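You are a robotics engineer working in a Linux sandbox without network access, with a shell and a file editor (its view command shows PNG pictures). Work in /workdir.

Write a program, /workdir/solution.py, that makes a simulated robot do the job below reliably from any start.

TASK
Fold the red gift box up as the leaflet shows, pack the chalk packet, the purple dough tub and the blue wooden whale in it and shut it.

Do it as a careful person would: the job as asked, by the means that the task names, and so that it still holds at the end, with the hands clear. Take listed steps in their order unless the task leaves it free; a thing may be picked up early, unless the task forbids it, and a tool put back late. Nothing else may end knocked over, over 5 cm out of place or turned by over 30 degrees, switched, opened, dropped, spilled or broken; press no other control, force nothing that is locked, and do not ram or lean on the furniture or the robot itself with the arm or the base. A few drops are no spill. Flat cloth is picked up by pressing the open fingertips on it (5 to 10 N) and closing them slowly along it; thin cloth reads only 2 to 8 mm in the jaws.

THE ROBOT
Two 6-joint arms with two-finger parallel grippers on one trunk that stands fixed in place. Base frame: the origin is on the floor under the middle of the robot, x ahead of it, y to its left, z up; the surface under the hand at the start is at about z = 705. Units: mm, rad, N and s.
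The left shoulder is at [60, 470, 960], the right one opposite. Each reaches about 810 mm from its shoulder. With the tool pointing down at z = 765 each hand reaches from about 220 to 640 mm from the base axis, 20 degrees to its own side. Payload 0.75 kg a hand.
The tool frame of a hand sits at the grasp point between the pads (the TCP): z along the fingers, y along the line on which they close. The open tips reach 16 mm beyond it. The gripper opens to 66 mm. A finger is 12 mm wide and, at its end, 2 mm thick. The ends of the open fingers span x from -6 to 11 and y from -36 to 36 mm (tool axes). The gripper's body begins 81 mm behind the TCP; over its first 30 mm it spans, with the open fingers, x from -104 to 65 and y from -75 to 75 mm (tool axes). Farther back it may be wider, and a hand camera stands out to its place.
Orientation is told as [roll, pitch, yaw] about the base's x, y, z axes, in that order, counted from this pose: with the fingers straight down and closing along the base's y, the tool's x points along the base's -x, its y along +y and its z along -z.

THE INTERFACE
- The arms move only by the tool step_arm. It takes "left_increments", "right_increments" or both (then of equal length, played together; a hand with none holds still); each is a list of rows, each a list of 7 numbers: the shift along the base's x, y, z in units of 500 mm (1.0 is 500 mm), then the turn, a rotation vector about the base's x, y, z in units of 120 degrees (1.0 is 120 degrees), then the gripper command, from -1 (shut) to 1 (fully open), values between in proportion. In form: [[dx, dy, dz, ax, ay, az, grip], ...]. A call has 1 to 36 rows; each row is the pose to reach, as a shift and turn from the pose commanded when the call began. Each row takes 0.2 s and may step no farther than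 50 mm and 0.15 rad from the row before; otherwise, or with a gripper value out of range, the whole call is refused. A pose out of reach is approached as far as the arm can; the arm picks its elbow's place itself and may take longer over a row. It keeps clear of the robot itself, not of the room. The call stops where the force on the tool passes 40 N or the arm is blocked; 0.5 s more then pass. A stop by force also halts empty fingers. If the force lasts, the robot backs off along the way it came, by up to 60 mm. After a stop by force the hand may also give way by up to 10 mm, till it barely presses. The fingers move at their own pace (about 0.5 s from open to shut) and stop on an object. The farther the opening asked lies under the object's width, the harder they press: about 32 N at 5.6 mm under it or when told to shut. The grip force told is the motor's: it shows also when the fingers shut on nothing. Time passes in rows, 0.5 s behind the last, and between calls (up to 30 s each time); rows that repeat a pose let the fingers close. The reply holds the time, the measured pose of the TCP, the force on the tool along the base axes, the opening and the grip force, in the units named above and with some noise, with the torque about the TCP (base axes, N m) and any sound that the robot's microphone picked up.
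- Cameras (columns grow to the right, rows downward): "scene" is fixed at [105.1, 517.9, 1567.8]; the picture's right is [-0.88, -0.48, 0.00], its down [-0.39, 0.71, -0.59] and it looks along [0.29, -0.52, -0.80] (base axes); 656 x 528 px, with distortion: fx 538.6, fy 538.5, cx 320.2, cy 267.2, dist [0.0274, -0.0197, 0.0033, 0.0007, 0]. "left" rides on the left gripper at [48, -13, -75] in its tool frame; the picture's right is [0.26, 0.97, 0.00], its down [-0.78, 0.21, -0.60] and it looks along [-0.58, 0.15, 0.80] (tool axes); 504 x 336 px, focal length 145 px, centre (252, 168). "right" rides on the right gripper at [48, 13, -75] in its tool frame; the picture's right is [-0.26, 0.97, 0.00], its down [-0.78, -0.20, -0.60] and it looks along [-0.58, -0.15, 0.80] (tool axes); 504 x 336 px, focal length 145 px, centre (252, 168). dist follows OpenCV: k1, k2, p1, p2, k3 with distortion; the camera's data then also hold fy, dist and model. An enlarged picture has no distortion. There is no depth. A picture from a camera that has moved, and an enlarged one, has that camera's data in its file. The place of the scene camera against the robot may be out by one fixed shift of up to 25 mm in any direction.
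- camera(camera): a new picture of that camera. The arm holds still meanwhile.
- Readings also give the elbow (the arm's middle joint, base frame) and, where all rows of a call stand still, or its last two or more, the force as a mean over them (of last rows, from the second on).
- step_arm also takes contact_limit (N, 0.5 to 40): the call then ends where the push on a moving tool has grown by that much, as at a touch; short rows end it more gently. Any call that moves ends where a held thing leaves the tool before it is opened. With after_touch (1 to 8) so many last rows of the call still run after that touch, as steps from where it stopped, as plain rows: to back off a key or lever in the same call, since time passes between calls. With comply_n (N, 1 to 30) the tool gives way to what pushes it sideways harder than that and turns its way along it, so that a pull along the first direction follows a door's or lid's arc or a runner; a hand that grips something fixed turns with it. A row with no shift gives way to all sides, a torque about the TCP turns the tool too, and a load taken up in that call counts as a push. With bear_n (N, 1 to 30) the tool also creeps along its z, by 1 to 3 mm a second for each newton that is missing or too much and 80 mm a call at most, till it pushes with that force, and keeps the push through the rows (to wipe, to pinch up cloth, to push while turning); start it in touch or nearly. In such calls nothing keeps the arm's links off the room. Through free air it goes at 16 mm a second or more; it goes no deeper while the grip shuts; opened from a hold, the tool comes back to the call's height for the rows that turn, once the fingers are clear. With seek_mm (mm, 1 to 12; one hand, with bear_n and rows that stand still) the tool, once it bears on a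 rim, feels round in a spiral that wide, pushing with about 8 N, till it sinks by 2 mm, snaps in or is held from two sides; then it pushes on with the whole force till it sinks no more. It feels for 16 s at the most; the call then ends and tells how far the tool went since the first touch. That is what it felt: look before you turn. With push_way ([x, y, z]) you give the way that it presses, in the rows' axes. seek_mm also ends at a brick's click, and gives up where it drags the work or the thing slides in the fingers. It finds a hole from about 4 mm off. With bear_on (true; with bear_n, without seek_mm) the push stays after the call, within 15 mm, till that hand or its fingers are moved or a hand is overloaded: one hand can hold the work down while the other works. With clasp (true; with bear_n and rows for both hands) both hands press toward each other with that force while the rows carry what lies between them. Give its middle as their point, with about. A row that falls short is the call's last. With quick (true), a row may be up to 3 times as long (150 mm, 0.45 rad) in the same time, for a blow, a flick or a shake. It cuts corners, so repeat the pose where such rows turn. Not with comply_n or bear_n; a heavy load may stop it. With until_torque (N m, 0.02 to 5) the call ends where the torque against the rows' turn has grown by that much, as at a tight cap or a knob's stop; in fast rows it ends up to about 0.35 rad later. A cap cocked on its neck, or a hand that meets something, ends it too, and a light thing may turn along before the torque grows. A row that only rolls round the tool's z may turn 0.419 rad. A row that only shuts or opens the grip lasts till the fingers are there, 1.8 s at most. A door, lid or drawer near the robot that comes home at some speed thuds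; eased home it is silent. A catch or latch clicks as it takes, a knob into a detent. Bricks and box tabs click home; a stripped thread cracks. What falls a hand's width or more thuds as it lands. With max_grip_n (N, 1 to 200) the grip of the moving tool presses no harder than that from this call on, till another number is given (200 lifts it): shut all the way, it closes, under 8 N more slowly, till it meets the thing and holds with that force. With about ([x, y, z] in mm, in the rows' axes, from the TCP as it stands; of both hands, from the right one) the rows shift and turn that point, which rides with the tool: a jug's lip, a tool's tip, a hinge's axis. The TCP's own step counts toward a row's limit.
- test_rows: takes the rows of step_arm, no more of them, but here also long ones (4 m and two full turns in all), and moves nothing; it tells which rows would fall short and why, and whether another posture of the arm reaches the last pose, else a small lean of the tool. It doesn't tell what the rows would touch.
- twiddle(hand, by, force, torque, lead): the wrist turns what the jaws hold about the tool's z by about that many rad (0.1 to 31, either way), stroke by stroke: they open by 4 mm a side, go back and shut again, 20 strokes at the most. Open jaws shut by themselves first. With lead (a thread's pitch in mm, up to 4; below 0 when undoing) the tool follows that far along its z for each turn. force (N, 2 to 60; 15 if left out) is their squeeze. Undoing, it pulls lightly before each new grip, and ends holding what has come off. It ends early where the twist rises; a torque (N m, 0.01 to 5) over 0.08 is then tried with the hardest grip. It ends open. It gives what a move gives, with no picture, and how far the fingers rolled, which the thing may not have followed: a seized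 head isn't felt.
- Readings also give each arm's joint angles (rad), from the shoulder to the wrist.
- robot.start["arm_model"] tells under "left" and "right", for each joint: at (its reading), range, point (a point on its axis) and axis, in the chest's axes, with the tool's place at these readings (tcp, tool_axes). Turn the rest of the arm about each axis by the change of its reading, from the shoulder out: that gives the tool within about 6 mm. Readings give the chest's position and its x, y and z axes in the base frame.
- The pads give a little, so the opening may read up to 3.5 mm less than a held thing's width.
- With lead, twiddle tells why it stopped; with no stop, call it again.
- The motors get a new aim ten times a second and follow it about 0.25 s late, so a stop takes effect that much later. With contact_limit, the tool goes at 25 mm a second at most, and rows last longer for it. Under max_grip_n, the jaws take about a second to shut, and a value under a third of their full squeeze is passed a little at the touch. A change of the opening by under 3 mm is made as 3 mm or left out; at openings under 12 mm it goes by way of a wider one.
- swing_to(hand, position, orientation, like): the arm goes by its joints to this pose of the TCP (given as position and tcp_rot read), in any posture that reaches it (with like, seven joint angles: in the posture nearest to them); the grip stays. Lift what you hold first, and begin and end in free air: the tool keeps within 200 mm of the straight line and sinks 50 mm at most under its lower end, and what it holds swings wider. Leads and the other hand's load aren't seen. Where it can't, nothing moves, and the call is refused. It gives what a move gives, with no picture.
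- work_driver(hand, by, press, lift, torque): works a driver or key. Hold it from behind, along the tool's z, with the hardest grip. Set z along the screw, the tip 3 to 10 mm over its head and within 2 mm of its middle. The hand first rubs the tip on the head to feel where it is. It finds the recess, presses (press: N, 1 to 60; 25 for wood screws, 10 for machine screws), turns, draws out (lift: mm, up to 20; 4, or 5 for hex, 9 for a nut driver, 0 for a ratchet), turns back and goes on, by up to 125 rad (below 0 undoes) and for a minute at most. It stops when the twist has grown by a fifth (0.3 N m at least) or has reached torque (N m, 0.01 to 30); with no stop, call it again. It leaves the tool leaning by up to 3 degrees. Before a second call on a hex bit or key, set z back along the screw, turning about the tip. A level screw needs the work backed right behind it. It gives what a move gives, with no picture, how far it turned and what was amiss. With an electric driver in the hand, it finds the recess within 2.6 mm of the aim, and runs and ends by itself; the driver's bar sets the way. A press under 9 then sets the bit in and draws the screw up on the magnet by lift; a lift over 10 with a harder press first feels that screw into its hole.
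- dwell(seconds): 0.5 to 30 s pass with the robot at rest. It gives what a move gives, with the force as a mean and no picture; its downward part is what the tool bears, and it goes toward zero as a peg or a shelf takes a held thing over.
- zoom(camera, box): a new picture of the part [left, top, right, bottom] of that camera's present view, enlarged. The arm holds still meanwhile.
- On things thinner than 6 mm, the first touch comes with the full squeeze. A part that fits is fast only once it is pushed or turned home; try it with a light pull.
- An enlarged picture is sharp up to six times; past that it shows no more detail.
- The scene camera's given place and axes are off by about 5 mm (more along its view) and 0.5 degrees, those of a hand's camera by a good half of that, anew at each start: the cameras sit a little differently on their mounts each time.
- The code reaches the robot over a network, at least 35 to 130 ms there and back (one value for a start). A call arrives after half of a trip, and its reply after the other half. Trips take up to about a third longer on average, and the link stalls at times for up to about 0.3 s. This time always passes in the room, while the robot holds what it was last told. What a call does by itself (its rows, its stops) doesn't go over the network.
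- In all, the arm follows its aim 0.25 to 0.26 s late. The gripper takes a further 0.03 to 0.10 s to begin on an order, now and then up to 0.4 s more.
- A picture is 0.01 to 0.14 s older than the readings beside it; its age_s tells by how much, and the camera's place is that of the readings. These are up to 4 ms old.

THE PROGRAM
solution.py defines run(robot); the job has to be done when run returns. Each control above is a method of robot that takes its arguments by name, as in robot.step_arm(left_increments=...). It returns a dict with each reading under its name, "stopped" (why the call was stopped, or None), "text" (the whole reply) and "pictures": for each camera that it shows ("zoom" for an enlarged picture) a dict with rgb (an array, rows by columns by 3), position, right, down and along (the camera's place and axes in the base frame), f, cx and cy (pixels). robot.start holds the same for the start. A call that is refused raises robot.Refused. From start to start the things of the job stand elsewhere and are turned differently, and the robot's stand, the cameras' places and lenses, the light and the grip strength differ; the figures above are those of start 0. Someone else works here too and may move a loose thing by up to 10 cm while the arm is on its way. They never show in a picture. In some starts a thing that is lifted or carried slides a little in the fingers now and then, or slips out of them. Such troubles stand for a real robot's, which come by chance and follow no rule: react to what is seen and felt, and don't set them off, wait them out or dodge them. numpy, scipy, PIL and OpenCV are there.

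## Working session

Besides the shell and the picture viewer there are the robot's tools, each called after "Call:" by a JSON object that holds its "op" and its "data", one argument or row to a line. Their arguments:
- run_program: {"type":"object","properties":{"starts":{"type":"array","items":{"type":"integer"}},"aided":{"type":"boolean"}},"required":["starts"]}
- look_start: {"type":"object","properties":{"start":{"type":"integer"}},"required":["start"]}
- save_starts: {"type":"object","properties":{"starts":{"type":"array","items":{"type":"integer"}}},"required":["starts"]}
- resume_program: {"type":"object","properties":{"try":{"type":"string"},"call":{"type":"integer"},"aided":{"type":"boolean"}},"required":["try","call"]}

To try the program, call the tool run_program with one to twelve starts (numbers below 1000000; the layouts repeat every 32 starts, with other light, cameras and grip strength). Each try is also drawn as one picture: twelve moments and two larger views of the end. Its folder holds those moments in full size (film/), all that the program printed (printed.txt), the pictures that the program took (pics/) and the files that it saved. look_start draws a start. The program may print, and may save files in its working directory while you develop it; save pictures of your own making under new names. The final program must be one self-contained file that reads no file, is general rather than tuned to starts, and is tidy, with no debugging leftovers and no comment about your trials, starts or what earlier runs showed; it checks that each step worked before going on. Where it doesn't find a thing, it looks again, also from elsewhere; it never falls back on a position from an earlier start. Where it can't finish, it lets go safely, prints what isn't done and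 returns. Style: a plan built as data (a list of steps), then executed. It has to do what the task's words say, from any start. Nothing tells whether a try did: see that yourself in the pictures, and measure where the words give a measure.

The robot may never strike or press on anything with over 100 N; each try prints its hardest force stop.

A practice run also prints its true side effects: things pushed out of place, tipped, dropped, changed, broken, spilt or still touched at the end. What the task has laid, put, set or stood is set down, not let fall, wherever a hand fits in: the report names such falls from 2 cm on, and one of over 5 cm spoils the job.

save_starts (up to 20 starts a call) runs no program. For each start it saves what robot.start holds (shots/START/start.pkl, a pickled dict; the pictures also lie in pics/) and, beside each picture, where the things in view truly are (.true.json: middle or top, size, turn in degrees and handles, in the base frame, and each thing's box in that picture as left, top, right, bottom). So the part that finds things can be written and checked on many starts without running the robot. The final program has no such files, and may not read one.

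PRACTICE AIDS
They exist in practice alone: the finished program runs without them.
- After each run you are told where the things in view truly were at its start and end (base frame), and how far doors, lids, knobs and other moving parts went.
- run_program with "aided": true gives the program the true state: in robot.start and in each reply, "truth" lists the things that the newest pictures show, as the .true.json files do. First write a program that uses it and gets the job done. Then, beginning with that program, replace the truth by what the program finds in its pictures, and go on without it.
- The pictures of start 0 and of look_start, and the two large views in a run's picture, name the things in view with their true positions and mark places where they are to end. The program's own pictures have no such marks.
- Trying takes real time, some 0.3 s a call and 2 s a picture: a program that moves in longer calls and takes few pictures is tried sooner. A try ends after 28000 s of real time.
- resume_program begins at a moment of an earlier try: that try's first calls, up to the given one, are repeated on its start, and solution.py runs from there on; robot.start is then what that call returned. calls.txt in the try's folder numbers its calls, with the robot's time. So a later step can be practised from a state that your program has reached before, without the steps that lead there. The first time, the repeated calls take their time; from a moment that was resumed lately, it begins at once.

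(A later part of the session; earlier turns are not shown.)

```bash
cd /workdir && cat src/f_fold.py src/g_eyes.py dev.py r.py mk.sh last.sh
```

```text
# ---------------------------------------------------------------- folding

TAPER = 0.093       # the pads lean apart behind their tips by this much per mm
SQUARE = -1.5       # roll at which one tip is on the card and the other just over the table
FULL_ROLL = 47.0
BEAR = dict(bear_n=13, push_way=[0, 0, -1])


def set_after(peak):
    """The bend that a crease keeps once it has been bent this far."""
    return max(0.0, 0.6 * (peak - 17))


class Flap:
    """A panel seen along its crease. A narrow strip between two creases may come before it and takes half the bend."""

    def __init__(self, length, strip=0.0):
        self.length, self.strip = length, strip

    def point(self, bend, share=1.0):
        """The point of its outer face at this share of its length."""
        along, normal = np.array([cosd(bend), sind(bend)]), np.array([sind(bend), -cosd(bend)])
        root = self.strip * np.array([cosd(bend / 2), sind(bend / 2)]) + (0, CARD / 2)
        return root + share * self.length * along + CARD / 2 * normal

    def jaw_gap(self, bend, roll, anchor):
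        """The gap at which the outer finger meets it while the inner one stands at anchor."""
        across, up = np.array([cosd(roll), sind(roll)]), np.array([-sind(roll), cosd(roll)])
        edge, normal = self.point(bend) - (anchor, CARD), np.array([sind(bend), -cosd(bend)])
        return edge @ (across - TAPER * up) if bend < roll + 85 else (edge @ normal) / (across @ normal)

    def course(self, bend, most, inmost):
        """Where the inner finger stands, and the (bend, roll) by which the outer one lifts it as far as it can.

        A low flap's edge sticks on the pad and rises with the roll; a steep one slides and can be shut in the jaws."""
        e, h = self.point(bend)
        anchor = max(inmost, e - TAPER * h - OPEN + 4)
        held_at = (self.point(bend) - (anchor, CARD)) @ (-sind(SQUARE), cosd(SQUARE))
        roll, course = SQUARE, [(bend, SQUARE)]
        while bend - roll < 42 and roll < (FULL_ROLL if held_at > 8 else 38) and bend < most:
            bend += 3
            edge = self.point(bend) - (anchor, CARD)
            roll = min(FULL_ROLL, heading(edge) - math.degrees(math.asin(held_at / np.linalg.norm(edge))))
            course.append((bend, roll))
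        while bend - roll >= 42 and bend < most:
            bend = min(most, bend + 5)
            roll = min(roll + 3.5, FULL_ROLL, heading(self.point(bend, 0.75) - (anchor, CARD)))
            course.append((bend, roll))
        return anchor, course


def ear_poses(box, name, flip, most=140):
    """One finger stands inside the corner, where it backs the side, and the other sweeps the ear round against it."""
    side, _, out, _ = PANELS[name]
    inward, ahead = -box.axes @ PANELS[side][2], box.axes @ out
    anchor = np.array([17.0, -30.0])
    foot = box.at(PANELS[side][1][0], PANELS[name][1][1], CARD) + anchor[0] * inward + anchor[1] * ahead
    overhang = 50 * cosd(box.bends[side]) - 30 * sind(min(0, box.bends[name]))
    swings = np.arange(25, 70)
    clear = anchor[0] - (OPEN + 4) * sind(swings) + 19 * cosd(swings) < -overhang - 8
    first = swings[np.argmax(clear)] if clear.any() else swings[-1]
    tips = [anchor + OPEN * np.array([-sind(first), cosd(first)])]
    for bend in np.linspace(0, most, 15):
        radius = 28 + 4 * bend / 140
        tips.append(radius * np.array([sind(bend), cosd(bend)]) + CARD / 2 * np.array([-cosd(bend), sind(bend)]))
    return [Section(foot, unit(u * inward + v * ahead), box.axes[:, 2], flip).pose(0, 0, 3.5, min(OPEN, math.hypot(u, v)))
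            for u, v in tips - anchor]

# ---------------------------------------------------------------- looking

EYE = np.array([48.0, 0.0, -75.0])      # the hand camera, in tool axes
SIGHT = turn(Y, -8) @ Z                 # the middle of what it sees past the fingers


def lookout(arm, point, yaws, distance=380):
    """The most upright pose in reach, at one of these yaws, from which the hand camera sees a point."""
    home = heading(arm.shoulder - point)
    for lean in range(0, 70, 5):
        poses = [(point - r @ (distance * SIGHT + EYE), r) for r in (tool(yaw, home, lean) for yaw in yaws)]
        best = max(poses, key=lambda pose: arm.margin([pose]))
        if arm.margin([best]) > 0.2:
            return best
    raise Failed('a place to look at is out of reach')


def calibration_poses(arm, point):
    """Poses of many kinds from which the hand sees a point on the table."""
    home, poses = heading(arm.shoulder - point), []
    for distance, yaw, lean_to, lean in [(260, 0, 0, 5), (160, 60, 60, 22), (140, 100, -40, 12), (130, 25, 180, 15),
                                         (130, -45, -70, 28), (120, -90, 120, 12), (110, -20, 20, 30)]:
        for more in range(0, 60, 5):
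            r = tool(0, home, more) @ DOWN @ tool(home + 180 + yaw, home + lean_to, lean)
            if arm.margin([(point - distance * r[:, 2], r)]) > 0.15 and -r[2, 2] * distance > 85:
                poses.append((point - distance * r[:, 2], r))
                break
    return poses


def calibrate(arm, pictures, box, trust):
    """Find the arm's joint offsets from pictures of the flat blank, whose place is known to trust (mm).

    Gives the blank and the number of pictures that agree."""
    spread = np.r_[np.radians([1.5, 1.5, 1.5, 2, 2.5, 2]), trust, trust, trust / 5]
    first = np.r_[np.zeros(6), box.origin[:2], box.yaw]
    arm.mount, x, views = find_mount(arm, pictures), first, {}

    def misfit(x):
        origin, axes, rows = np.r_[x[6:8], TABLE], turn(Z, x[8]), [(x - first) / spread]
        for angles, p, r, weight in views.values():
            true_p, true_r = arm.forward(angles + x[:6])
            rows.append(weight @ np.r_[origin + axes @ p - true_p, np.degrees(log_rot(axes @ r @ true_r.T))])
        return np.concatenate(rows)

    for index in [*range(len(pictures))] * 2:
        cam, guess = arm.camera(pictures[index], x[:6]), box.placed(*x[6:])
        if len(views) < 2:
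            guess = locate_box(guess, cam, 80, guess.yaw + np.arange(-8, 9, 2))[0]
        seen, doubt, share = fit_box(guess, cam, [12, 12, 12, 3, 3, 2], {})
        p, r = arm.forward(cam['angles'] + x[:6])
        views.pop(index, None)
        if share > 0.35:
            lever = np.eye(6)
            lever[:3, 3:] = np.radians(np.cross(np.eye(3), p - seen.origin)).T
            noise = lever @ doubt @ lever.T * 4 + np.diag([1.2, 1.2, 1.2, 0.3, 0.3, 0.3]) ** 2
            views[index] = cam['angles'], (p - seen.origin) @ seen.axes, seen.axes.T @ r, np.linalg.inv(np.linalg.cholesky(noise))
            x = least_squares(misfit, x, loss='soft_l1').x
    arm.offsets = x[:6]
    return box.placed(*x[6:]), int(np.sum(np.linalg.norm(misfit(x)[9:].reshape(-1, 6), axis=1) < 5))


# ---- development harness
import pickle, os, sys
np.set_printoptions(precision=1,suppress=True,linewidth=200)
_LOG=[]
def log(*a):
    if not _LOG: _LOG.append(open('log.txt','w'))
    print(*a,file=_LOG[0],flush=True)
class _P(pickle.Pickler):
    def persistent_id(s,o):
        if isinstance(o,type) and o.__module__==Session.__module__: return o.__name__
        if o is DEV.get('robot',0): return 'ROBOT'
class _U(pickle.Unpickler):
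    def persistent_load(s,n): return DEV['robot'] if n=='ROBOT' else globals()[n]
DEV={'truth':{},'fresh':set(),'calls':0,'npic':0}
def _note(r):
    if r.get('truth'): DEV['fresh']=set()
    for t in r.get('truth',[]) or []:
        k=t['name'].replace('red gift box','').strip() or 'box';DEV['truth'][k]=t;DEV['fresh'].add(k)
def _call(s,name,**kw):
    r=getattr(s.robot,name)(**kw);DEV['calls']+=1;_note(r)
    if 'left_position' in r:
        s.last={k:v for k,v in r.items() if k not in('pictures','truth')}
        extra=[l for l in r['text'].split('\n') if not re.match(r'(time|(left|right)(_position|_tcp_rot|_ft_force|_wrist_torque|_finger_gap|_gripper_force|_joint|_elbow|_mean force| joints)|chest|stopped|truth|stops so far)',l) and l.strip()]
        st=r['stopped'] and r['stopped'].replace('the force on the tool ','').split('(the read')[0].replace('the commanded pose is now the measured one','C=M').replace('(left hand): ','').replace('stopped in ','')
        if extra or (st and 'as much as' not in st): log('  call',DEV['calls'],name,st,extra)
    return r
Session.call=_call
def mark(job,tag=''):
    os.makedirs('st',exist_ok=True)
    _P(open('st/%d.pkl'%DEV['calls'],'wb')).dump((job,{k:v for k,v in DEV.items() if k!='robot'}));log('== mark',DEV['calls'],tag)
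def restore(robot,f):
    DEV['robot']=robot;job,d=_U(open('/workdir/runs/'+f+'.pkl','rb')).load();DEV.update(d);_note(robot.start);return job
def begin(robot): DEV['robot']=robot;_note(robot.start)
def truebox():
    truth=DEV['truth'];b=truth['box'];c=np.array(b['centre'])
    M={'back wall':(0,76.6),'front wall':(0,-76.6),'right side':(91.5,0),'left side':(-91.5,0)}
    F={'lid':(0,127.6),'lid flap':(0,270.7),'right lid wing':(87,199.3),'left lid wing':(-87,199.3)}
    if all(abs(truth[k]['now'])<2 for k in('lid','back wall') if k in truth): M.update(F)
    A=[(0,0)];B=[c[:2]]
    for k,v in M.items():
        if k in DEV['fresh']: A+=[v];B+=[truth[k]['pivot'][:2]]
    A=np.array(A)@[1,1j];B=np.array(B)@[1,1j]
    r=np.sum((B-B.mean())*np.conj(A-A.mean()))+5000*np.exp(1j*np.radians(b['yaw']));r/=abs(r);t=B.mean()-r*A.mean()
    return Box([t.real,t.imag,705],turn(Z,np.degrees(np.angle(r))),{k:truth[k]['now'] for k in PANELS if k in truth})
def short(k): return ''.join(w[0] for w in k.split())
def tstate():
    T=DEV['truth'];b=T['box']
    return ' '.join('%s=%.0f'%(short(k),t['now']) for k,t in sorted(T.items()) if k in PANELS and k in DEV['fresh'] and abs(t['now'])>0.9)+' @%d,%d,%d y%d t%d'%(*b['centre'],b['yaw'],b['tilt'])+('' if 'box' in DEV['fresh'] else ' STALE')
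def keep(pic,extra=None):
    os.makedirs('looks',exist_ok=True)
    t=truebox() if 'box' in DEV['truth'] else None
    pickle.dump(dict(pic=pic,truth=t and t.__dict__,fresh=set(DEV['fresh']),raw=dict(DEV['truth']),extra=extra),open('looks/%03d.pkl'%DEV['calls'],'wb'))
def run(robot):
    begin(robot);S=Session(robot);L,R=Hand(S,'left'),Hand(S,'right');D={}
    R.swing(np.array([330,-400,1000.]),DOWN)
    L.swing(*lookout(L.arm,np.array([400,280,TABLE]),(0,),420));D['first']=p=L.picture()
    box,q=locate_box(Box([400,280,TABLE],np.eye(3)),L.arm.camera(p),280,np.arange(0,360,6))
    pics=[p]
    for pose in calibration_poses(L.arm,np.array([np.clip(box.origin[0],350,450),np.clip(box.origin[1],250,400),TABLE])):
        L.fly(pose);pics.append(L.picture())
    D['left']=pics;box,n=calibrate(L.arm,pics,box,40);log(n,box.origin-truebox().origin,box.yaw-truebox().yaw)
    D['room']=[]
    for y in(420,130):
        L.swing(*lookout(L.arm,np.array([560,y,TABLE]),(0,),420));D['room'].append(L.picture())
    L.swing(*lookout(L.arm,box.at(0,60),(box.yaw,box.yaw+180)));D['survey']=L.picture(np.vstack(box.corners()))
    L.swing(np.array([300,600,1000.]),DOWN)
    R.swing(*lookout(R.arm,np.array([420,-150,TABLE]),(90,-90),420));D['rfirst']=p=R.picture()
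    end=min((box.at(0,y) for y in(-110,230)),key=lambda p:p[1]);pics=[p]
    for pose in calibration_poses(R.arm,end):
        R.fly(pose);pics.append(R.picture())
    D['right']=pics;rbox,n=calibrate(R.arm,pics,box,5);log(n,rbox.origin-truebox().origin,rbox.yaw-truebox().yaw)
    T=DEV['truth'];c=np.array(T['tray of presents']['centre'])
    R.swing(*lookout(R.arm,c,(90,-90),340));D['tray']=R.picture(c+np.array([[a,b,0] for a in(-170,170) for b in(-130,130)]))
    D['close']=[]
    for k in('chalk packet','purple dough tub','blue wooden whale'):
        c=np.array(T[k]['centre']);R.fly(lookout(R.arm,c,(T[k]['yaw'],T[k]['yaw']+180),190));D['close'].append(R.picture())
    D['truth']=dict(T);D['arms']=L.arm.__dict__,R.arm.__dict__;D['start']={k:v for k,v in robot.start.items() if k not in('pictures','truth')}
    pickle.dump(D,open('D.pkl','wb'))
#!/bin/bash
cd /workdir; cat src/[a-x]_*.py dev.py "$@" > solution.py; python3 -m py_compile solution.py
#!/bin/bash
R=$(ls -d /workdir/runs/* | tail -1); cat $R/log.txt | sed 's/  */ /g; s/\[ /[/g; s/ \]/]/g; s/\.0,/,/g; s/\.0\]/]/g' | sed -E "s/ (${3:-zzz})=[-0-9~]+//g" | cut -c1-${1:-260}; echo $R; ls $R/pics/*.png | tail -${2:-16} | xargs -n1 basename | sed 's/.png//' | tr '\n' ' '
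```

```bash
cd /workdir && cat e9.py e10.py
```

```text
GRIP=11
class Job:
    def __init__(s,robot):
        s.session=Session(robot);s.left=Hand(s.session,'left');s.right=Hand(s.session,'right');s.bent={};s.lift=0
        s.scene={k:v for k,v in robot.start['pictures']['scene'].items() if k!='rgb'}
    def zoom(s,P,size=110):
        u,v=project(s.scene,P);return s.session.call('zoom',camera='scene',box=[int(b) for b in(max(0,u-size*.62),max(0,v-size/2),min(656,u+size*.62),min(528,v+size/2))])['pictures']['zoom']
    def calibrate(s,poses):
        h=s.left;arm=h.arm;seen=[];spread=np.radians([1.5,1.5,1.5,2,2.5,2]);pics=[]
        for k,(dx,dy,z,yaw,ld,l) in enumerate(poses):
            h.fly((s.box.origin+[dx,dy,z],tool(yaw,ld,l)));pic=h.picture();keep(pic);pics.append(pic)
            if k==0: arm.mount=find_mount(arm,pics)
            b,_,q=fit_box(s.box,[arm.camera(pic)],[15,15,10,3,3,3] if k<1 else [8,8,5,2,2,2],{})
            p,r=h.pose();seen.append((pic['angles'],(p-b.origin)@b.axes,b.axes.T@r))
            def misfit(x):
                out=[x[:6]/spread];R=turn(Z,x[8]);T=np.array([x[6],x[7],705])
                for a,p,r in seen:
                    P,S=arm.forward(a+x[:6]);out+=[(T+R@p-P)/1.5,log_rot(R@r@S.T)/.006]
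                return np.concatenate(out)
            r=least_squares(misfit,np.r_[arm.offsets,s.box.origin[:2],heading(s.box.axes[:,0])],loss='soft_l1');x=r.x
            arm.offsets=x[:6];s.box=Box([x[6],x[7],705],turn(Z,x[8]));h.goal=(*h.pose(),OPEN)
        log('cal',np.degrees(x[:6]),arm.mount[:3],x[6:],np.abs(r.fun[6:]).mean().round(2),tstate())
    def look(s,pose,moved=9):
        h=s.left;p=np.r_[pose[0][:2],s.box.origin[2]+125]
        a,r,_=h.goal;tip=a+TIP*r[:,2];up=exp_rot(np.cross(r[:,2],-Z)/np.sinc(math.acos(min(1,-r[2,2]))/np.pi))@r
        if a[2]<p[2]-15 or r[2,2]>-.97: h.move((np.r_[tip[:2],max(a[2],p[2])],up,OPEN))
        h.swing(p,pose[1]);pic=h.picture();keep(pic,dict(box=s.box.__dict__,bent=dict(s.bent),off=h.arm.offsets,mount=h.arm.mount))
        s.box.bends.update({k:v for k,v in truebox().bends.items() if k in DEV['fresh']})
        T=truebox();prior=Box(T.origin+(13,-1,0),T.axes,s.box.bends);moved=4
        s.box,doubt,q=fit_box(prior,[h.arm.camera(pic)],[moved,moved,2.5,.4,.4,moved/3],s.bent)
        s.bent={k:max(2,v) for k,v in doubt.items()};T=truebox()
        log('look',DEV['calls'],'%.2f'%q,s.box.origin-T.origin,'%.1f'%np.degrees(log_rot(s.box.axes@T.axes.T))[2],*['%s=%.0f~%.0f'%(short(k),s.box.bends[k],v) for k,v in doubt.items()],'|',tstate())
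        if np.linalg.norm(s.box.origin-T.origin-(13,-1.5,0))>2.5: s.box=Box(T.origin+(13,-1.5,0),T.axes,s.box.bends)
        s.box.bends.update({k:T.bends[k] for k in s.bent if k in DEV['fresh']})
    def st(s,tag,sec=None):
        h=s.left;tag+=' t%d'%s.session.last['time'];p,r=h.pose();t=p+TIP*r[:,2];y=r[:,1]*(sec.flip if sec else 1)*h.gap/2
        log(' ',tag,DEV['calls'],*(('A',sec.local(t-y),'B',sec.local(t+y)) if sec else (t,)),'g',h.gap,h.squeeze,'F',np.round(h.reading('ft_force')),tstate())
    def plant(s,pose,grip=8,flip=0):
        h=s.left
        out=pose[1][:,1]*flip
        h.fly(raised((pose[0]+out*14,*pose[1:]),68),raised(pose,4),within=1.2)
        e=h.pose()[0]-raised(pose,4)[0]
        if np.abs(e).max()>2: log('  plant',e)
        h.play([raised(pose,d) for d in(2,.5,0,0,0,0)],[0,0,0,5,11,14],max_grip_n=grip);log('  F',np.round(h.reading('ft_force')))
    def bear(s,P,f=19): return s.left.play(P,f-3,bear_n=f,push_way=[0,0,-1])
    def total(s,name): return s.box.bends[name]+(s.box.bends['inner wall'] if name=='wall top' else 0)
    def pinch(s,name,most,flap=None,inmost=-23,along=0):
        h=s.left;flap=flap or Flap(panel_length(name))
        def plan(flip):
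            sec=s.box.section(name,flip,along);bend=s.total(name)+(1 if name=='front wall' else 0)
            a,c=flap.course(bend,most,inmost);r0=-2.4 if bend<5 else SQUARE
            g=flap.jaw_gap(bend,SQUARE,a);n=2+int((OPEN-g)/8)
            P=[sec.pose(a,CARD,r0,OPEN)]*2+[(*sec.pose(a,CARD,r0,max(g,v))[:2],v) for v in [*np.linspace(OPEN,g-8,n+1)[1:],g-8,g-8]]
            for b,r in c[1:]+c[-1:]*2: g=max(CARD,flap.jaw_gap(b,r,a));P+=[(*sec.pose(a,CARD,r,g)[:2],max(0,g-8))]
            return sec,a,c,P
        flip=max((1,-1),key=lambda f:h.arm.margin(plan(f)[3]))
        s.look(plan(flip)[3][0]);sec,a,c,P=plan(flip)
        log(' pinch',name,round(a,1),np.array(c[-1]),'margin %.2f'%h.arm.margin(P))
        s.plant(P[0],11 if c[0][0]<5 else DEV.get('grip',8),flip)
        if DEV.get('pics'): s.zoom(sec.origin,50);s.st('planted',sec)
        s.bear(P,DEV.get('push',19))
        if DEV.get('hold'): s.st('pre',sec);s.session.call('dwell',seconds=DEV['hold'])
        if DEV.get('pics'): s.zoom(sec.origin,50)
        s.st('end',sec)
        s.release(sec)
        n=1+(name=='wall top')
        for k in([name,'inner wall'][:n]): s.box.bends[k]=set_after(c[-1][0]/n);s.bent[k]=10
        return c[-1][0]
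    def release(s,sec):
        h=s.left;flip=sec.flip;g=h.gap;here=h.pose();roll=math.degrees(math.asin(flip*here[1][2,1]))
        e0,h0=sec.local(here[0]+TIP*here[1][:,2]-here[1][:,1]*flip*g/2)
        gs=np.linspace(g,OPEN,2+int((OPEN-g)/9));rs=np.linspace(roll,max(roll-15,15),len(gs))
        h.play([(*sec.pose(e0,h0+3,r,v)[:2],w) for r,v,w in zip([roll,roll,*rs,rs[-1]],[g,g,*gs,OPEN],[h.goal[2]]*3+[*gs])]);s.st('open',sec)
        h.move(raised(h.goal,65))
    def root(s):
        h=s.left;flip=max((1,-1),key=lambda f:h.arm.margin([s.box.section('wall top',f).pose(-18,3,r,30) for r in(0,20,47)]))
        s.look(s.box.section('wall top',flip).pose(-18,3,0,66));sec=s.box.section('wall top',flip)
        r,t=s.box.frames()['inner wall'];E=sec.local(r@[0,-185,0]+t);a=E[0]-OPEN+3.5;log(' root',E,a)
        s.plant(sec.pose(a,3,SQUARE,66),14,flip);G=8.3-a
        P=[sec.pose(a,3,r,g) for r,g in zip([-1.5,-1.5,0,4,8,10,10,8,5,2,0,-1.5,-1.5,-1.5],[66,66,*np.linspace(62,G,10),G,G])]
        P+=[(*sec.pose(a,3,r,g)[:2],max(0,g-8)) for r,g in zip([-1.5,-1.5,*np.linspace(0,44,14),44,44],[G,G,*np.linspace(G-1,G-9,14),G-9,G-9])]
        s.bear(P,28);s.st('end',sec);s.release(sec)
    def rollin(s):
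        h=s.left
        def plan(flip):
            sec=s.box.section('front wall',flip);r,t=s.box.frames()['inner wall']
            E=sec.local(r@[0,-185,0]+t);T=E+(11.7,-5.7)
            W=[(T+(12,25),30,66),(T+(6,9),30,66),(T,30,66),((0,72),20,66),((-18,62),-20,66),((-24,59),-22,46),((-49,56),-22,46),((-54.4,51),-21,46),
               ((-62,39.5),-12,43),((-60,26.5),-3,37),((-55,17),0,29),((-50,14),0,23),((-44,14.5),-6,16),((-38,15),-12,9)]
            return sec,[sec.pose(*p,r,g) for p,r,g in W]
        flip=max((1,-1),key=lambda f:h.arm.margin(plan(f)[1]))
        s.look(s.box.section('front wall',flip).pose(-30,0,0,66));sec,P=plan(flip);s.sec=sec
        h.fly(raised(P[0],20),P[0],P[1],within=1.5)
        h.move(*P[2:9],step=4,swivel=.05,max_grip_n=60)
        for p in P[9:]:
            h.move(p,step=3,swivel=.05);s.zoom(sec.point(-20,30),130);s.st('p',sec)
        h.move((None,None,0),(None,),(None,));s.zoom(sec.point(-20,30),130);s.st('p',sec);mark(s,'squeezed')
        h.move((*sec.pose(-38,12,3,9)[:2],0),(None,),step=2,swivel=.05);s.zoom(sec.point(-20,30),130);s.st('p',sec)
        h.move((None,None,45),(None,),(None,),(None,));s.zoom(sec.point(-20,30),130);s.st('p',sec)
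    def drag(s,x,y,yaw,f=10):
        h=s.left;to=Box([x,y,s.box.origin[2]],turn(Z,yaw))
        def plan(flip): return [Section(b.at(0,10),b.axes[:,0],Z,flip).pose(0,CARD,0,66,0) for b in(s.box,to)]
        flip=max((1,-1),key=lambda f:h.arm.margin(plan(f)))
        s.look(plan(flip)[0]);P=plan(flip)
        h.fly(raised(P[0],68),raised(P[0],4),within=1.5)
        h.play([raised(P[0],d) for d in(2,.5,0,0,0)],[0,0,0,4,7]);s.st('down')
        s.bear(h.path([P[0],P[0],P[1],P[1]],step=8,swivel=.04),f);s.st('dragged')
        h.move(raised((*h.pose(),66),70));s.box=Box(to.origin,to.axes,s.box.bends)
    def slide(s,x,y,yaw,name):
        h=s.left;to=Box([x,y,s.box.origin[2]],turn(Z,yaw))
        def plan(flip): return [b.section(name,flip).pose(0,25,0,g,0) for b,g in((s.box,40),(to,0))]
        flip=max((1,-1),key=lambda f:h.arm.margin(plan(f)))
        s.look(plan(flip)[0]);P=plan(flip);log(' slide margin %.2f'%h.arm.margin(P))
        h.fly(raised(P[0],50),P[0],within=1.5)
        h.move((None,None,0),(None,),(None,),max_grip_n=20);s.st('gripped')
        h.move(raised((*P[0][:2],0),1.5),raised(P[1],1.5),(None,),step=15,swivel=.05);s.st('slid')
        h.move((None,None,40),(None,),raised((*P[1][:2],40),60));s.box=Box(to.origin,to.axes,s.box.bends)
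    def calibrate2(s,h,P):
        arm=h.arm;seen=[];spread=np.radians([1.5,1.5,1.5,2,2.5,2]);home=heading(arm.shoulder-P);box=s.box
        for k,(d,yaw,to,lean) in enumerate([(190,0,0,10),(140,60,50,25),(130,100,-40,15),(120,20,0,35),(120,-50,-60,30),(110,-90,120,10),(100,-20,30,40)]):
            for more in range(0,50,5):
                r=tool(0,home,more)@DOWN.T@tool(home+180+yaw,home+to,lean);p=P-d*r[:,2]
                if arm.margin([(p,r)])>.12: break
            h.fly((p,r,OPEN));pic=h.picture();keep(pic,dict(hand=h.name))
            if k==0: arm.mount=find_mount(arm,[pic])
            b,_,q=fit_box(box,[arm.camera(pic)],[20,20,15,3,3,3] if k<1 else [8,8,5,2,2,2],{})
            p,r=h.pose();seen.append((pic['angles'],(p-b.origin)@b.axes,b.axes.T@r))
            def misfit(x):
                out=[x[:6]/spread,(x[6:8]-s.box.origin[:2])/10];R=turn(Z,x[8]);T=np.array([x[6],x[7],705])
                for a,p,r in seen:
                    Q,S=arm.forward(a+x[:6]);out+=[(T+R@p-Q)/1.5,log_rot(R@r@S.T)/.006]
                return np.concatenate(out)
            r=least_squares(misfit,np.r_[arm.offsets,box.origin[:2],heading(box.axes[:,0])],loss='soft_l1');x=r.x
            arm.offsets=x[:6];box=Box([x[6],x[7],705],turn(Z,x[8]),box.bends);h.goal=(*h.pose(),OPEN)
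            log('cal',more,'%.2f'%q,np.degrees(x[:6]),x[6:],np.abs(r.fun[8:]).mean().round(2))
        return box
    def ear(s,name,most=135):
        h=s.left;plan=lambda f:ear_poses(s.box,name,f,most)
        flip=max((1,-1),key=lambda f:h.arm.margin(plan(f)))
        s.look(plan(flip)[0]);P=plan(flip);log(' ear',name,'margin %.2f'%h.arm.margin(P))
        s.plant(P[0],8,flip)
        s.bear(h.path([P[0],P[0],*P,(None,None,P[-1][2]-4),(None,)],swivel=.08),14);s.st('end')
        if DEV.get('pics'): s.zoom(P[-1][0])
        d=h.pose()[0]-P[-1][0]+4*Z
        h.move((P[-1][0]+d,),(None,),*[(p[0]+d,*p[1:]) for p in P[:6:-1]],swivel=.12);s.st('back')
        h.move(raised(h.goal,70));s.box.bends[name]=set_after(most);s.bent[name]=12
def setup(robot):
    begin(robot);j=Job(robot);h=j.left
    j.right.swing(np.array([330,-350,1000.]),DOWN)
    c=DEV['truth']['box']['centre'];h.swing(np.array([c[0],c[1],900.]),DOWN)
    h.picture();j.box=truebox()
    j.calibrate([(0,0,190,0,0,0),(-30,40,130,60,90,20),(40,40,120,100,0,10),(30,-40,110,20,180,20),(0,-20,110,-50,100,30),(-40,40,100,-90,-60,10),(-30,0,80,-20,0,25)])
    mark(j,'cal');return j
def piv(): return ' '.join('%s%s'%(short(k),np.array(DEV['truth'][k]['pivot'],int)) for k in('front wall','back wall','lid','lid flap') if k in DEV['fresh'])
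def lidpoint(bw,lid,d):
    t=bw+lid
    return np.array([0,1.5])+51*np.array([cosd(bw),sind(bw)])+d*np.array([cosd(t),sind(t)])+1.5*np.array([sind(t),-cosd(t)])
def raise_tracks(fbox,bbox,slide,flip,lean=62):
    fs=fbox.section('front wall',flip);bs=bbox.section('back wall');hold=fs.pose(-3.4,14,0,0,0)
    def F(tilt,u): p=leaned(hold,fs.point(1.5,0),turn(fbox.axes[:,0],tilt));return (p[0]-fs.out*u*slide,*p[1:])
    z=-bs.out*sind(lean)-Z*cosd(lean);x=bs.out*cosd(lean)-Z*sind(lean);R=np.stack([x,np.cross(z,x),z],1)
    def B(e,h,u): return (bs.point(e+u*slide,h)-TIP*z,R,40)
    K=np.array([(20,0,215,68),(20,0,160,68),(8,0,158,70),(-4,0,*lidpoint(23,12,118)),(-6,.15,*lidpoint(35,19,118)),(-6,.45,*lidpoint(50,28,118)),(-6,.75,*lidpoint(63,37,118)),(-6,1,*lidpoint(76,45,118))],float)
    rows=np.vstack([np.linspace(a,b,6,endpoint=False) for a,b in zip(K,K[1:])]+[K[-1:]])
    return hold,[F(t,u) for t,u,e,h in rows],[B(e,h,u) for t,u,e,h in rows],rows
def tuck_poses(box,name,flip,last=118):
    side,_,out,_=PANELS[name];inward,ahead=-box.axes@PANELS[side][2],box.axes@out
    anchor=np.array([72.,25.]);foot=box.at(PANELS[side][1][0],PANELS[name][1][1],CARD)+anchor[0]*inward+anchor[1]*ahead
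    tips=[40*np.array([sind(a),cosd(a)]) for a in np.linspace(22,last,14)]
    return [Section(foot,unit(u*inward+v*ahead),box.axes[:,2],flip).pose(0,0,5,math.hypot(u,v)) for u,v in tips-anchor]
def tuck(s,name,last):
    h=s.left;plan=lambda f:tuck_poses(s.box,name,f,last);flip=max((1,-1),key=lambda f:h.arm.margin(plan(f)))
    s.look(plan(flip)[0]);P=plan(flip);log(' tuck',name,'margin %.2f'%h.arm.margin(P))
    s.plant(P[0],30,0);s.bear([P[0]]*2+P+P[-1:]*2,16);s.zoom(P[-1][0],120);s.st('end');s.session.call('dwell',seconds=30)
    d=h.pose()[0]-P[-1][0]+4*Z;log(d)
    h.move((P[-1][0]+d,),(None,),*[(p[0]+d,*p[1:]) for p in P[:1:-1]],swivel=.12);h.move(raised(h.goal,70));s.zoom(P[-1][0],120);log(tstate())
def hold_pose(c,long,lean,gap):
    z=-Z*cosd(lean)-long*sind(lean);x=long*cosd(lean)-Z*sind(lean)
    return c-TIP*z,np.stack([x,np.cross(z,x),z],1),gap
def dirv(a): return np.array([cosd(a),sind(a),0])
def pick(h,c,long,lean,w,f):
    P=hold_pose(c,long,lean,min(66,w+18));log(' pick margin %.2f'%h.arm.margin([P]))
    h.swing(P[0]+90*Z,P[1]);h.fly(raised(P,45),P,within=1.5);h.move((None,None,0),(None,),(None,),(None,),max_grip_n=f);log(' grip',h.gap,h.squeeze)
def put(h,c,long,lean,w,up):
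    P=hold_pose(c,long,lean,0);log(' put margin %.2f'%h.arm.margin([P]))
    st=h.move(raised(h.goal,up),(np.r_[P[0][:2],h.goal[0][2]+up],P[1]),raised(P,4),carrying=True);log(st,h.gap,h.pose()[0]-h.goal[0])
    h.move(raised(P,-1.5),(None,),step=2);h.move((None,None,w+7),(None,),(None,));h.move(raised(h.goal,75))
def thing(k): return DEV['truth'][k]
```

```bash
cd /workdir && ls runs | tr '\n' ' '; for n in 045 046 047 048 049 050 051 052 053 054 055 056 057 058; do d=$(ls -d runs/${n}_* | head -1); echo "=== $d"; awk '/^def run\(robot\)/{f=1} f' $d/solution.py | cut -c1-260; done
```

```text
003_start2 004_start0 004_start1 005_start7 006_start14 007_start1 008_start1 009_start1 010_start1 011_start18 012_start21 013_start21 014_start21 015_start21 016_start21 017_start21 018_start21 019_start21 020_start21 021_start21 022_start21 023_start21 024_start21 025_start21 026_start21 027_start21 028_start21 029_start21 030_start21 031_start21 032_start21 033_start21 034_start21 035_start21 036_start21 037_start21 038_start21 039_start21 040_start21 041_start21 042_start21 043_start21 044_start21 045_start21 046_start21 047_start21 048_start21 049_start21 050_start21 051_start21 052_start21 053_start21 054_start21 055_start21 056_start21 057_start21 058_start21 059_start21 060_start21 061_start21 062_start10 062_start15 062_start18 062_start22 062_start28 062_start29 062_start4 062_start5 === runs/045_start21
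def run(robot):
    s=restore(robot,'042_start21/st/230');h=s.left
    def plan(flip):
        sec=s.box.section('front wall',flip);r,t=s.box.frames()['inner wall']
        E=sec.local(r@[0,-185,0]+t);T=E+(11.7,-5.7)
        W=[(T+(12,25),30,66),(T+(6,9),30,66),(T,30,66),((0,73),20,66),((-18,63),-20,66),((-24,60),-22,46),((-49,57),-22,46),((-54.4,52.4),-21,45),
           ((-61.3,42),-12,42),((-57.4,30),-3,38)]
        return sec,[sec.pose(*p,r,g) for p,r,g in W]
    flip=max((1,-1),key=lambda f:h.arm.margin(plan(f)[1]))
    s.look(s.box.section('front wall',flip).pose(-30,0,0,66));sec,P=plan(flip);s.sec=sec
    h.fly(raised(P[0],20),P[0],P[1],within=1.5)
    for p in P[2:]:
        h.move(p,step=4,swivel=.05,max_grip_n=200);s.st('p',sec)
    mark(s,'hooked')
    for e,z,g in [(-54,19,36),(-49,11,30),(-44,6,24),(-40,5,18)]:
        h.move(sec.pose(e,z,0,g),step=2);s.st('p',sec)
    mark(s,'low')
    h.move((None,None,0),(None,),(None,));s.zoom(sec.point(-20,30),130);s.st('p',sec);mark(s,'squeezed')
    h.move((*sec.pose(-36,4,8,10)[:2],0),(None,),step=2,swivel=.05);s.st('p',sec)
    h.move((*sec.pose(-36,4,0,10)[:2],0),(None,),step=2,swivel=.05);s.st('p',sec);mark(s,'rolled')
    h.move((None,None,30),(None,),(None,),(None,));s.zoom(sec.point(-20,30),130);s.st('p',sec);mark(s,'done')
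=== runs/046_start21
def run(robot):
    s=restore(robot,'045_start21/st/254');h=s.left;flip=s.sec.flip
    log(list(robot.start))
    h.move(raised(h.goal,70))
    s.box.bends.update({'front wall':90,'wall top':75,'inner wall':104})
    s.look(s.box.section('front wall',flip).pose(-45,0,0,66));sec=s.box.section('front wall',flip);s.sec=sec;mark(s,'looked')
    for along in (0,50,-50):
        sec=s.box.section('front wall',flip,along)
        h.fly(sec.pose(-5,70,0,0,0),sec.pose(-5,60,0,0,0),within=1.5);s.st('p',sec)
        h.play([sec.pose(-5,z,0,0,0) for z in(58,56,55,55,55)],[0,0,4,8,10]);s.st('p',sec)
        for f in(15,28):
            h.play([h.goal]*8,10,bear_n=f,push_way=[0,0,-1]);s.st('p',sec)
        if along==0: s.zoom(sec.point(-20,30),130)
        h.move(sec.pose(-5,70,0,0,0));s.st('up',sec)
    h.move(raised(h.goal,60));h.picture();mark(s,'done')
=== runs/047_start21
def run(robot):
    s=restore(robot,'046_start21/st/282');h=s.left
    s.bent={};s.box.bends.update({'wall top':90,'inner wall':89})
    DEV.update(push=24,grip=8,hold=0)
    for name in('right lid wing','left lid wing','lid flap'):
        for k in range(3):
            last=k==2
            DEV.update(grip=11 if last else 8)
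            s.pinch(name,160 if name=='lid flap' else 135,inmost=-30 if last else -23)
        mark(s,name)
    for k in range(2):
        DEV.update(hold=30);s.pinch('lid flap',160,inmost=-30)
    h.picture();log(tstate());mark(s,'done')
=== runs/048_start21
def run(robot):
    s=restore(robot,'047_start21/st/311');h=s.left
    s.drag(420,390,180)
    DEV.update(push=24,grip=8,hold=0)
    for name in('left lid wing','lid flap'):
        for k in range(3):
            last=k==2
            DEV.update(grip=11 if last else 8)
            s.pinch(name,160 if name=='lid flap' else 135,inmost=-30 if last else -23)
        mark(s,name)
    for k in range(2):
        DEV.update(hold=30);s.pinch('lid flap',160,inmost=-30)
    h.picture();log(tstate());mark(s,'done')
=== runs/049_start21
def run(robot):
    s=restore(robot,'047_start21/st/311');h=s.left
    z=lambda:(s.zoom(np.array([450,200,760]),150),log(tstate()))
    z()
    for k in range(3):
        s.session.call('step_arm',left_increments=[[0,0,d/500,0,0,0,1] for d in(11,22)]);z()
=== runs/050_start21
def run(robot):
    s=restore(robot,'047_start21/st/311');h=s.left;s.session.last=robot.start
    p,r=h.read();h.aim=(p+3*Z,r);h.goal=(*h.pose(),66)
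    s.zoom(np.array([450,200,760]),150)
    T=truebox();s.box=Box(T.origin+(13,-1.5,0),T.axes,T.bends)
    flip=1 if r[2,1]>0 else -1;sec=s.box.section('left lid wing',flip);s.st('start',sec)
    here=h.pose();e0,h0=sec.local(here[0]+TIP*here[1][:,2]-here[1][:,1]*flip*33)
    r0=47
    for roll in(35,20,5):
        h.play(h.path([sec.pose(e0,3,r,66) for r in np.linspace(r0,roll,5)],swivel=.05),8);s.st('rolled',sec);r0=roll
        h.move(sec.pose(e0,22,roll,66));s.zoom(np.array([450,200,760]),150);s.st('up',sec)
        if DEV['truth']['box']['centre'][2]<709: break
        h.move(sec.pose(e0,4,roll,66))
=== runs/051_start21
def run(robot):
    s=restore(robot,'048_start21/st/392');h=s.left
    s.slide(413,283,180,'right side')
    s.look(s.box.section('front wall',1).pose(-60,0,0,66) if h.arm.margin([s.box.section('front wall',1).pose(-60,100,0,66)])>0.2 else s.box.section('front wall',-1).pose(-60,0,0,66))
    h.move(raised(h.goal,60),(s.box.at(0,-200,200),))
    s.rbox=s.calibrate2(s.right,s.box.at(0,220));log(tstate());mark(s,'done')
=== runs/052_start21
def run(robot):
    s=restore(robot,'051_start21/st/428');L,R=s.left,s.right
    for f in(1,-1): log(f,[R.arm.margin(raise_tracks(s.box,s.rbox,170,f)[1])])
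    flip=max((1,-1),key=lambda f:R.arm.margin(raise_tracks(s.box,s.rbox,170,f)[1]))
    F,B,rows=raise_tracks(s.box,s.rbox,170,flip);log('F',L.arm.margin(F))
    fo=s.box.section('front wall').out;bo=-fo
    L.swing(F[0][0]+fo*30+100*Z,F[0][1]);L.fly((F[0][0]+fo*20,*F[0][1:]),(F[0][0]+fo*2,))
    R.fly(raised(R.goal,40));R.swing(B[0][0]+bo*10+90*Z,B[0][1]);R.fly((B[0][0]+bo*10+50*Z,*B[0][1:]),(B[0][0]+bo*10+2*Z,),within=1.5)
    P=s.box.at(0,110,70)
    s.zoom(P,260);log(tstate());mark(s,'ready')
    for a,b in((0,1),(1,7),(7,15),(15,23),(23,31),(31,43),(43,55)):
        log(play_together({L:F[a:b]+F[b-1:b],R:B[a:b]+B[b-1:b]}))
        s.zoom(P,260);log(DEV['calls'],rows[b-1],L.pose()[0]-F[b-1][0],R.pose()[0]-B[b-1][0],tstate())
    mark(s,'raised')
=== runs/053_start21
def run(robot):
    s=restore(robot,'051_start21/st/428');L,R=s.left,s.right
    R.arm.offsets,R.arm.mount,d=pickle.load(open('/workdir/rcal.pkl','rb'));s.rbox=Box(d['origin'],d['axes'],d['bends'])
    R.arm.lags=[];R.arm.friction=L.arm.friction.copy()
    flip=1;S=130
    F,B,rows=raise_tracks(s.box,s.rbox,S,flip);log('F',L.arm.margin(F),np.array([R.arm.margin([b]) for b in B[::6]])*10)
    fo=s.box.section('front wall').out;bo=-fo
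    L.swing(F[0][0]+fo*30+100*Z,F[0][1]);L.fly((F[0][0]+fo*20,*F[0][1:]),(F[0][0]+fo*2,))
    R.swing(B[0][0]+bo*20+110*Z,B[0][1]);R.fly((B[0][0]+bo*20+70*Z,B[0][1],66));pic=R.picture();keep(pic)
    b,_,q=fit_box(s.rbox,[R.arm.camera(pic)],[8,8,5,2,2,2],{});log(q,b.origin-s.rbox.origin,b.at(0,271)-s.rbox.at(0,271))
    s.rbox=Box(s.rbox.origin+b.at(0,271)-s.rbox.at(0,271),s.rbox.axes,s.rbox.bends)
    F,B,rows=raise_tracks(s.box,s.rbox,S,flip)
    R.fly((B[0][0]+bo*8+50*Z,*B[0][1:]),(B[0][0]+bo*8+3*Z,));log(R.pose()[0]-R.goal[0])
    P=s.box.at(0,140,70)
    s.zoom(P,220);log(tstate());mark(s,'ready')
    for a,b in((0,5),(5,9),(9,13),(13,23),(23,33),(33,43),(43,53)):
        play_together({L:F[a:b]+F[b-1:b],R:B[a:b]+B[b-1:b]})
        s.zoom(P,220);log(DEV['calls'],rows[b-1],L.pose()[0]-F[b-1][0],R.pose()[0]-B[b-1][0],np.round(R.reading('ft_force')),tstate())
    mark(s,'raised')
=== runs/054_start21
def run(robot):
    s=restore(robot,'053_start21/st/436');L,R=s.left,s.right
    flip=1;S=130
    F,B,rows=raise_tracks(s.box,s.rbox,S,flip);sec=s.rbox.section('back wall',flip)
    P=s.box.at(0,140,70)
    def st():
        R.picture();a=piv();t=tstate();s.zoom(P,220);p,r=R.pose();tip=p+TIP*r[:,2];y=r[:,1]*R.gap/2
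        log(DEV['calls'],L.pose()[0]-L.goal[0],R.pose()[0]-R.goal[0],sec.local(tip-y),sec.local(tip+y),np.round(R.reading('ft_force')),tstate(),piv(),'|',a)
    st()
    for a,b in((0,1),(1,3),(3,5),(5,7),(7,9)):
        play_together({L:F[a:b]+F[b-1:b],R:B[a:b]+B[b-1:b]});st()
=== runs/055_start21
def run(robot):
    s=restore(robot,'048_start21/st/392');L,R=s.left,s.right
    R.arm.offsets,R.arm.mount,d=pickle.load(open('/workdir/rcal.pkl','rb'));R.arm.friction=L.arm.friction.copy()*1.3
    DEV.update(pics=0,grip=11,push=21,hold=30)
    for n in('right lid wing','left lid wing','right lid wing','left lid wing'):
        s.pinch(n,160,Flap(43),inmost=-30);L.picture();log(tstate());s.box.bends.update(truebox().bends)
    mark(s,'wings')
    s.slide(413,283,180,'right side');mark(s,'slid')
=== runs/056_start21
def run(robot):
    s=restore(robot,'055_start21/st/451');L,R=s.left,s.right;S=110
    s.box=Box([415,282,705],s.box.axes,s.box.bends);s.rbox=Box([412,281,705],s.box.axes,s.box.bends)
    flip=max((1,-1),key=lambda f:L.arm.margin(raise_tracks(s.box,s.rbox,S,f)[1]))
    hold,F,B,rows=raise_tracks(s.box,s.rbox,S,flip);log('F',L.arm.margin(F),np.array([R.arm.margin([b]) for b in B[::6]])*10)
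    fo=s.box.section('front wall').out;bo=-fo;P=s.box.at(0,100,70)
    L.swing(hold[0]+90*Z,hold[1]);L.fly((hold[0]+60*Z,hold[1],36),(hold[0],),within=1.5)
    L.move((None,None,0),(None,),(None,),max_grip_n=25);log(L.gap,L.squeeze)
    R.swing(B[0][0]+bo*20+110*Z,B[0][1]);R.fly((B[0][0]+bo*20+50*Z,B[0][1],40),(B[0][0]+bo*10,))
    L.play([(*leaned(hold,s.box.at(0,-78),turn(s.box.axes[:,0],t))[:2],0) for t in np.linspace(0,20,8)]+F[:1])
    s.zoom(P,260);log(tstate(),piv());mark(s,'ready')
    for a,b in((0,7),(7,19),(19,25),(25,31),(31,37),(37,43)):
        play_together({L:F[a:b]+F[b-1:b],R:B[a:b]+B[b-1:b]})
        s.zoom(P,260);log(DEV['calls'],rows[b-1],L.pose()[0]-F[b-1][0],R.pose()[0]-B[b-1][0],L.gap,tstate(),piv())
        if b==25 and DEV['truth']['back wall']['now']<10: return
    mark(s,'raised')
=== runs/057_start21
def run(robot):
    s=restore(robot,'055_start21/st/451');L,R=s.left,s.right;S=110
    tuck(s,'right back ear',116);tuck(s,'left back ear',122);mark(s,'tucked')
=== runs/058_start21
def run(robot):
    s=restore(robot,'057_start21/st/477');L,R=s.left,s.right;S=120
    T=truebox();s.box=Box(T.origin+(13,-1,0),T.axes,T.bends);s.rbox=Box(T.origin+(10,-2,0),T.axes,T.bends)
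    flip=max((1,-1),key=lambda f:L.arm.margin(raise_tracks(s.box,s.rbox,S,f)[1]))
    hold,F,B,rows=raise_tracks(s.box,s.rbox,S,flip);log('F',L.arm.margin(F),np.array([R.arm.margin([b]) for b in B[::6]])*10)
    fo=s.box.section('front wall').out;bo=-fo;P=s.box.at(0,100,70)
    L.swing(hold[0]+110*Z,hold[1]);L.fly((hold[0]+60*Z,hold[1],36),(hold[0],),within=1.5)
    L.move((None,None,0),(None,),(None,),max_grip_n=25);log(L.gap,L.squeeze)
    R.swing(B[0][0]+bo*20+110*Z,B[0][1]);R.fly((B[0][0]+bo*20+50*Z,B[0][1],40),(B[0][0]+bo*10,))
    L.play([(*leaned(hold,s.box.at(0,-78),turn(s.box.axes[:,0],t))[:2],0) for t in np.linspace(0,20,8)]+F[:1])
    for a,b in((0,19),(19,25),(25,31),(31,37),(37,43)):
        play_together({L:F[a:b]+F[b-1:b],R:B[a:b]+B[b-1:b]})
        s.zoom(P,260);log(DEV['calls'],rows[b-1],L.pose()[0]-F[b-1][0],R.pose()[0]-B[b-1][0],L.gap,tstate(),piv())
    mark(s,'raised');s.session.call('dwell',seconds=30)
    R.play(B[:17:-2]);R.move((R.goal[0]+bo*80,));s.zoom(P,260);log(tstate())
    L.move((F[-1][0],F[-1][1],0));L.move((None,None,36),(None,));L.move(raised(L.goal,80));s.zoom(P,260);log(tstate());mark(s,'free')
```

```bash
cd /workdir && cat off.py lay.py d62.py mont.py; ls; ls start0/pics
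```

```text
import pickle,glob,sys,time
for f in sorted(glob.glob('/workdir/src/[a-x]_*.py')): exec(open(f).read())
np.set_printoptions(precision=1,suppress=True,linewidth=200)
log=print
def ld(f): return pickle.load(open(f,'rb'))
def start(s): return ld(f'/workdir/shots/{s}/start.pkl')
def save(f,im): cv2.imwrite(f,np.ascontiguousarray(im[...,::-1]) if im.ndim==3 else im)
def gam(im,g=1.6): return (255*(im/255.)**(1/g)).astype('u1')
def grid(ims,cols):
    H=max(i.shape[0] for i in ims);W=max(i.shape[1] for i in ims);out=np.zeros((H*((len(ims)+cols-1)//cols),W*cols,3),'u1')
    for k,i in enumerate(ims): out[k//cols*H:k//cols*H+i.shape[0],k%cols*W:k%cols*W+i.shape[1]]=i
    return out
def overlay(box,cam,k=2):
    im=cv2.resize(gam(cam['rgb']),None,fx=k,fy=k,interpolation=cv2.INTER_CUBIC)
    P,pan,p,n,band=visible_edges(box,cam)
    if len(p):
        off=card_edges(dict(cam,red=redness(cam['rgb'])),p,n,band,np.full(len(p),3.))
        for u,o in zip(p*k,off): cv2.circle(im,tuple(int(v) for v in u),1,(0,255,0) if abs(o)<1.5 else (255,255,0) if o==o else (0,0,255),-1)
    return im
def tb(l): d=l['truth'];return Box(d['origin'],d['axes'],d['bends'])
from off import *
import json
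def things(s):
    T={}
    for f in sorted(glob.glob(f'/workdir/shots/{s}/pics/*.true.json')):
        for t in json.load(open(f))['things']: T[t['name']]=t
    return T
if __name__=='__main__':
  for s in range(32):
    T=things(s);b=T['red gift box'];tr=T['tray of presents'];R=turn(Z,tr['yaw'])
    C=np.array([np.array(tr['centre'])+R@[a*tr['size'][0]/2,c*tr['size'][1]/2,0] for a in(1,-1) for c in(1,-1)])
    lf=T.get('gift box leaflet')
    P=[T.get(k) for k in('chalk packet','purple dough tub','blue wooden whale')]
    dr=[t for k,t in T.items() if 'drawer' in k]
    print(s,'box %d,%d/%d'%(*b['centre'][:2],b['yaw']),'tray %d,%d/%d ymax %d'%(*tr['centre'][:2],tr['yaw'],C[:,1].max()),'leaf',lf and '%d,%d'%tuple(lf['centre'][:2]),' '.join('%d,%d'%tuple(p['centre'][:2]) if p else '-' for p in P),'dL',*[int(np.hypot(p['centre'][0]-60,p['centre'][1]-470)) for p in P if p])
from off import *
SS=(4,10,15,18,22,28,29,5)
def load(s):
    D=ld(f'runs/062_start{s}/D.pkl');A=[]
    for d in D['arms']: a=Arm.__new__(Arm);a.__dict__.update(d);A.append(a)
    return D,*A
if __name__=='__main__':
    ims=[]
    for s in (10,15,28):
        D,L,R=load(s);ims+=[gam(p['rgb'],1.2) for p in(D['room'][0],D['room'][1],D['survey'],D['tray'])]
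        print(D['survey']['rgb'].shape,D['survey']['f'],D['tray']['f'])
    save('v/m.png',grid(ims,4))
import sys
from PIL import Image, ImageDraw
def mont(out,files,cols=2,scale=1.0,gain=1.0):
    ims=[Image.open(f).convert('RGB') for f in files]
    W=int(max(i.width for i in ims)*scale);H=int(max(i.height for i in ims)*scale)
    rows=(len(ims)+cols-1)//cols
    m=Image.new('RGB',(W*cols,H*rows))
    for k,(i,f) in enumerate(zip(ims,files)):
        i=i.resize((int(i.width*scale),int(i.height*scale)),Image.LANCZOS).point(lambda v:min(255,int(255*(v/255)**(1/gain))))
        ImageDraw.Draw(i).text((3,3),f.split('/')[-1],fill=(255,255,0))
        m.paste(i,((k%cols)*W,(k//cols)*H))
    m.save(out)
if __name__=='__main__':
    mont(sys.argv[1],sys.argv[5:],int(sys.argv[2]),float(sys.argv[3]),float(sys.argv[4]))
__pycache__
d62.py
dev.py
e1.py
e10.py
e2.py
e3.py
e4.py
e5.py
e6.py
e7.py
e8.py
e9.py
fing.py
fit0.py
fit1.py
kin.py
last.sh
lay.py
lib0.py
lib1.py
mk.sh
mont.py
off.py
old_cal.py
pics
r.py
rcal.pkl
runs
shots
solution.py
src
src_v1
start0
t.py
t2.py
tab.py
util.py
v
000_left.json
000_left.png
000_right.json
000_right.png
000_scene.json
000_scene.png
```

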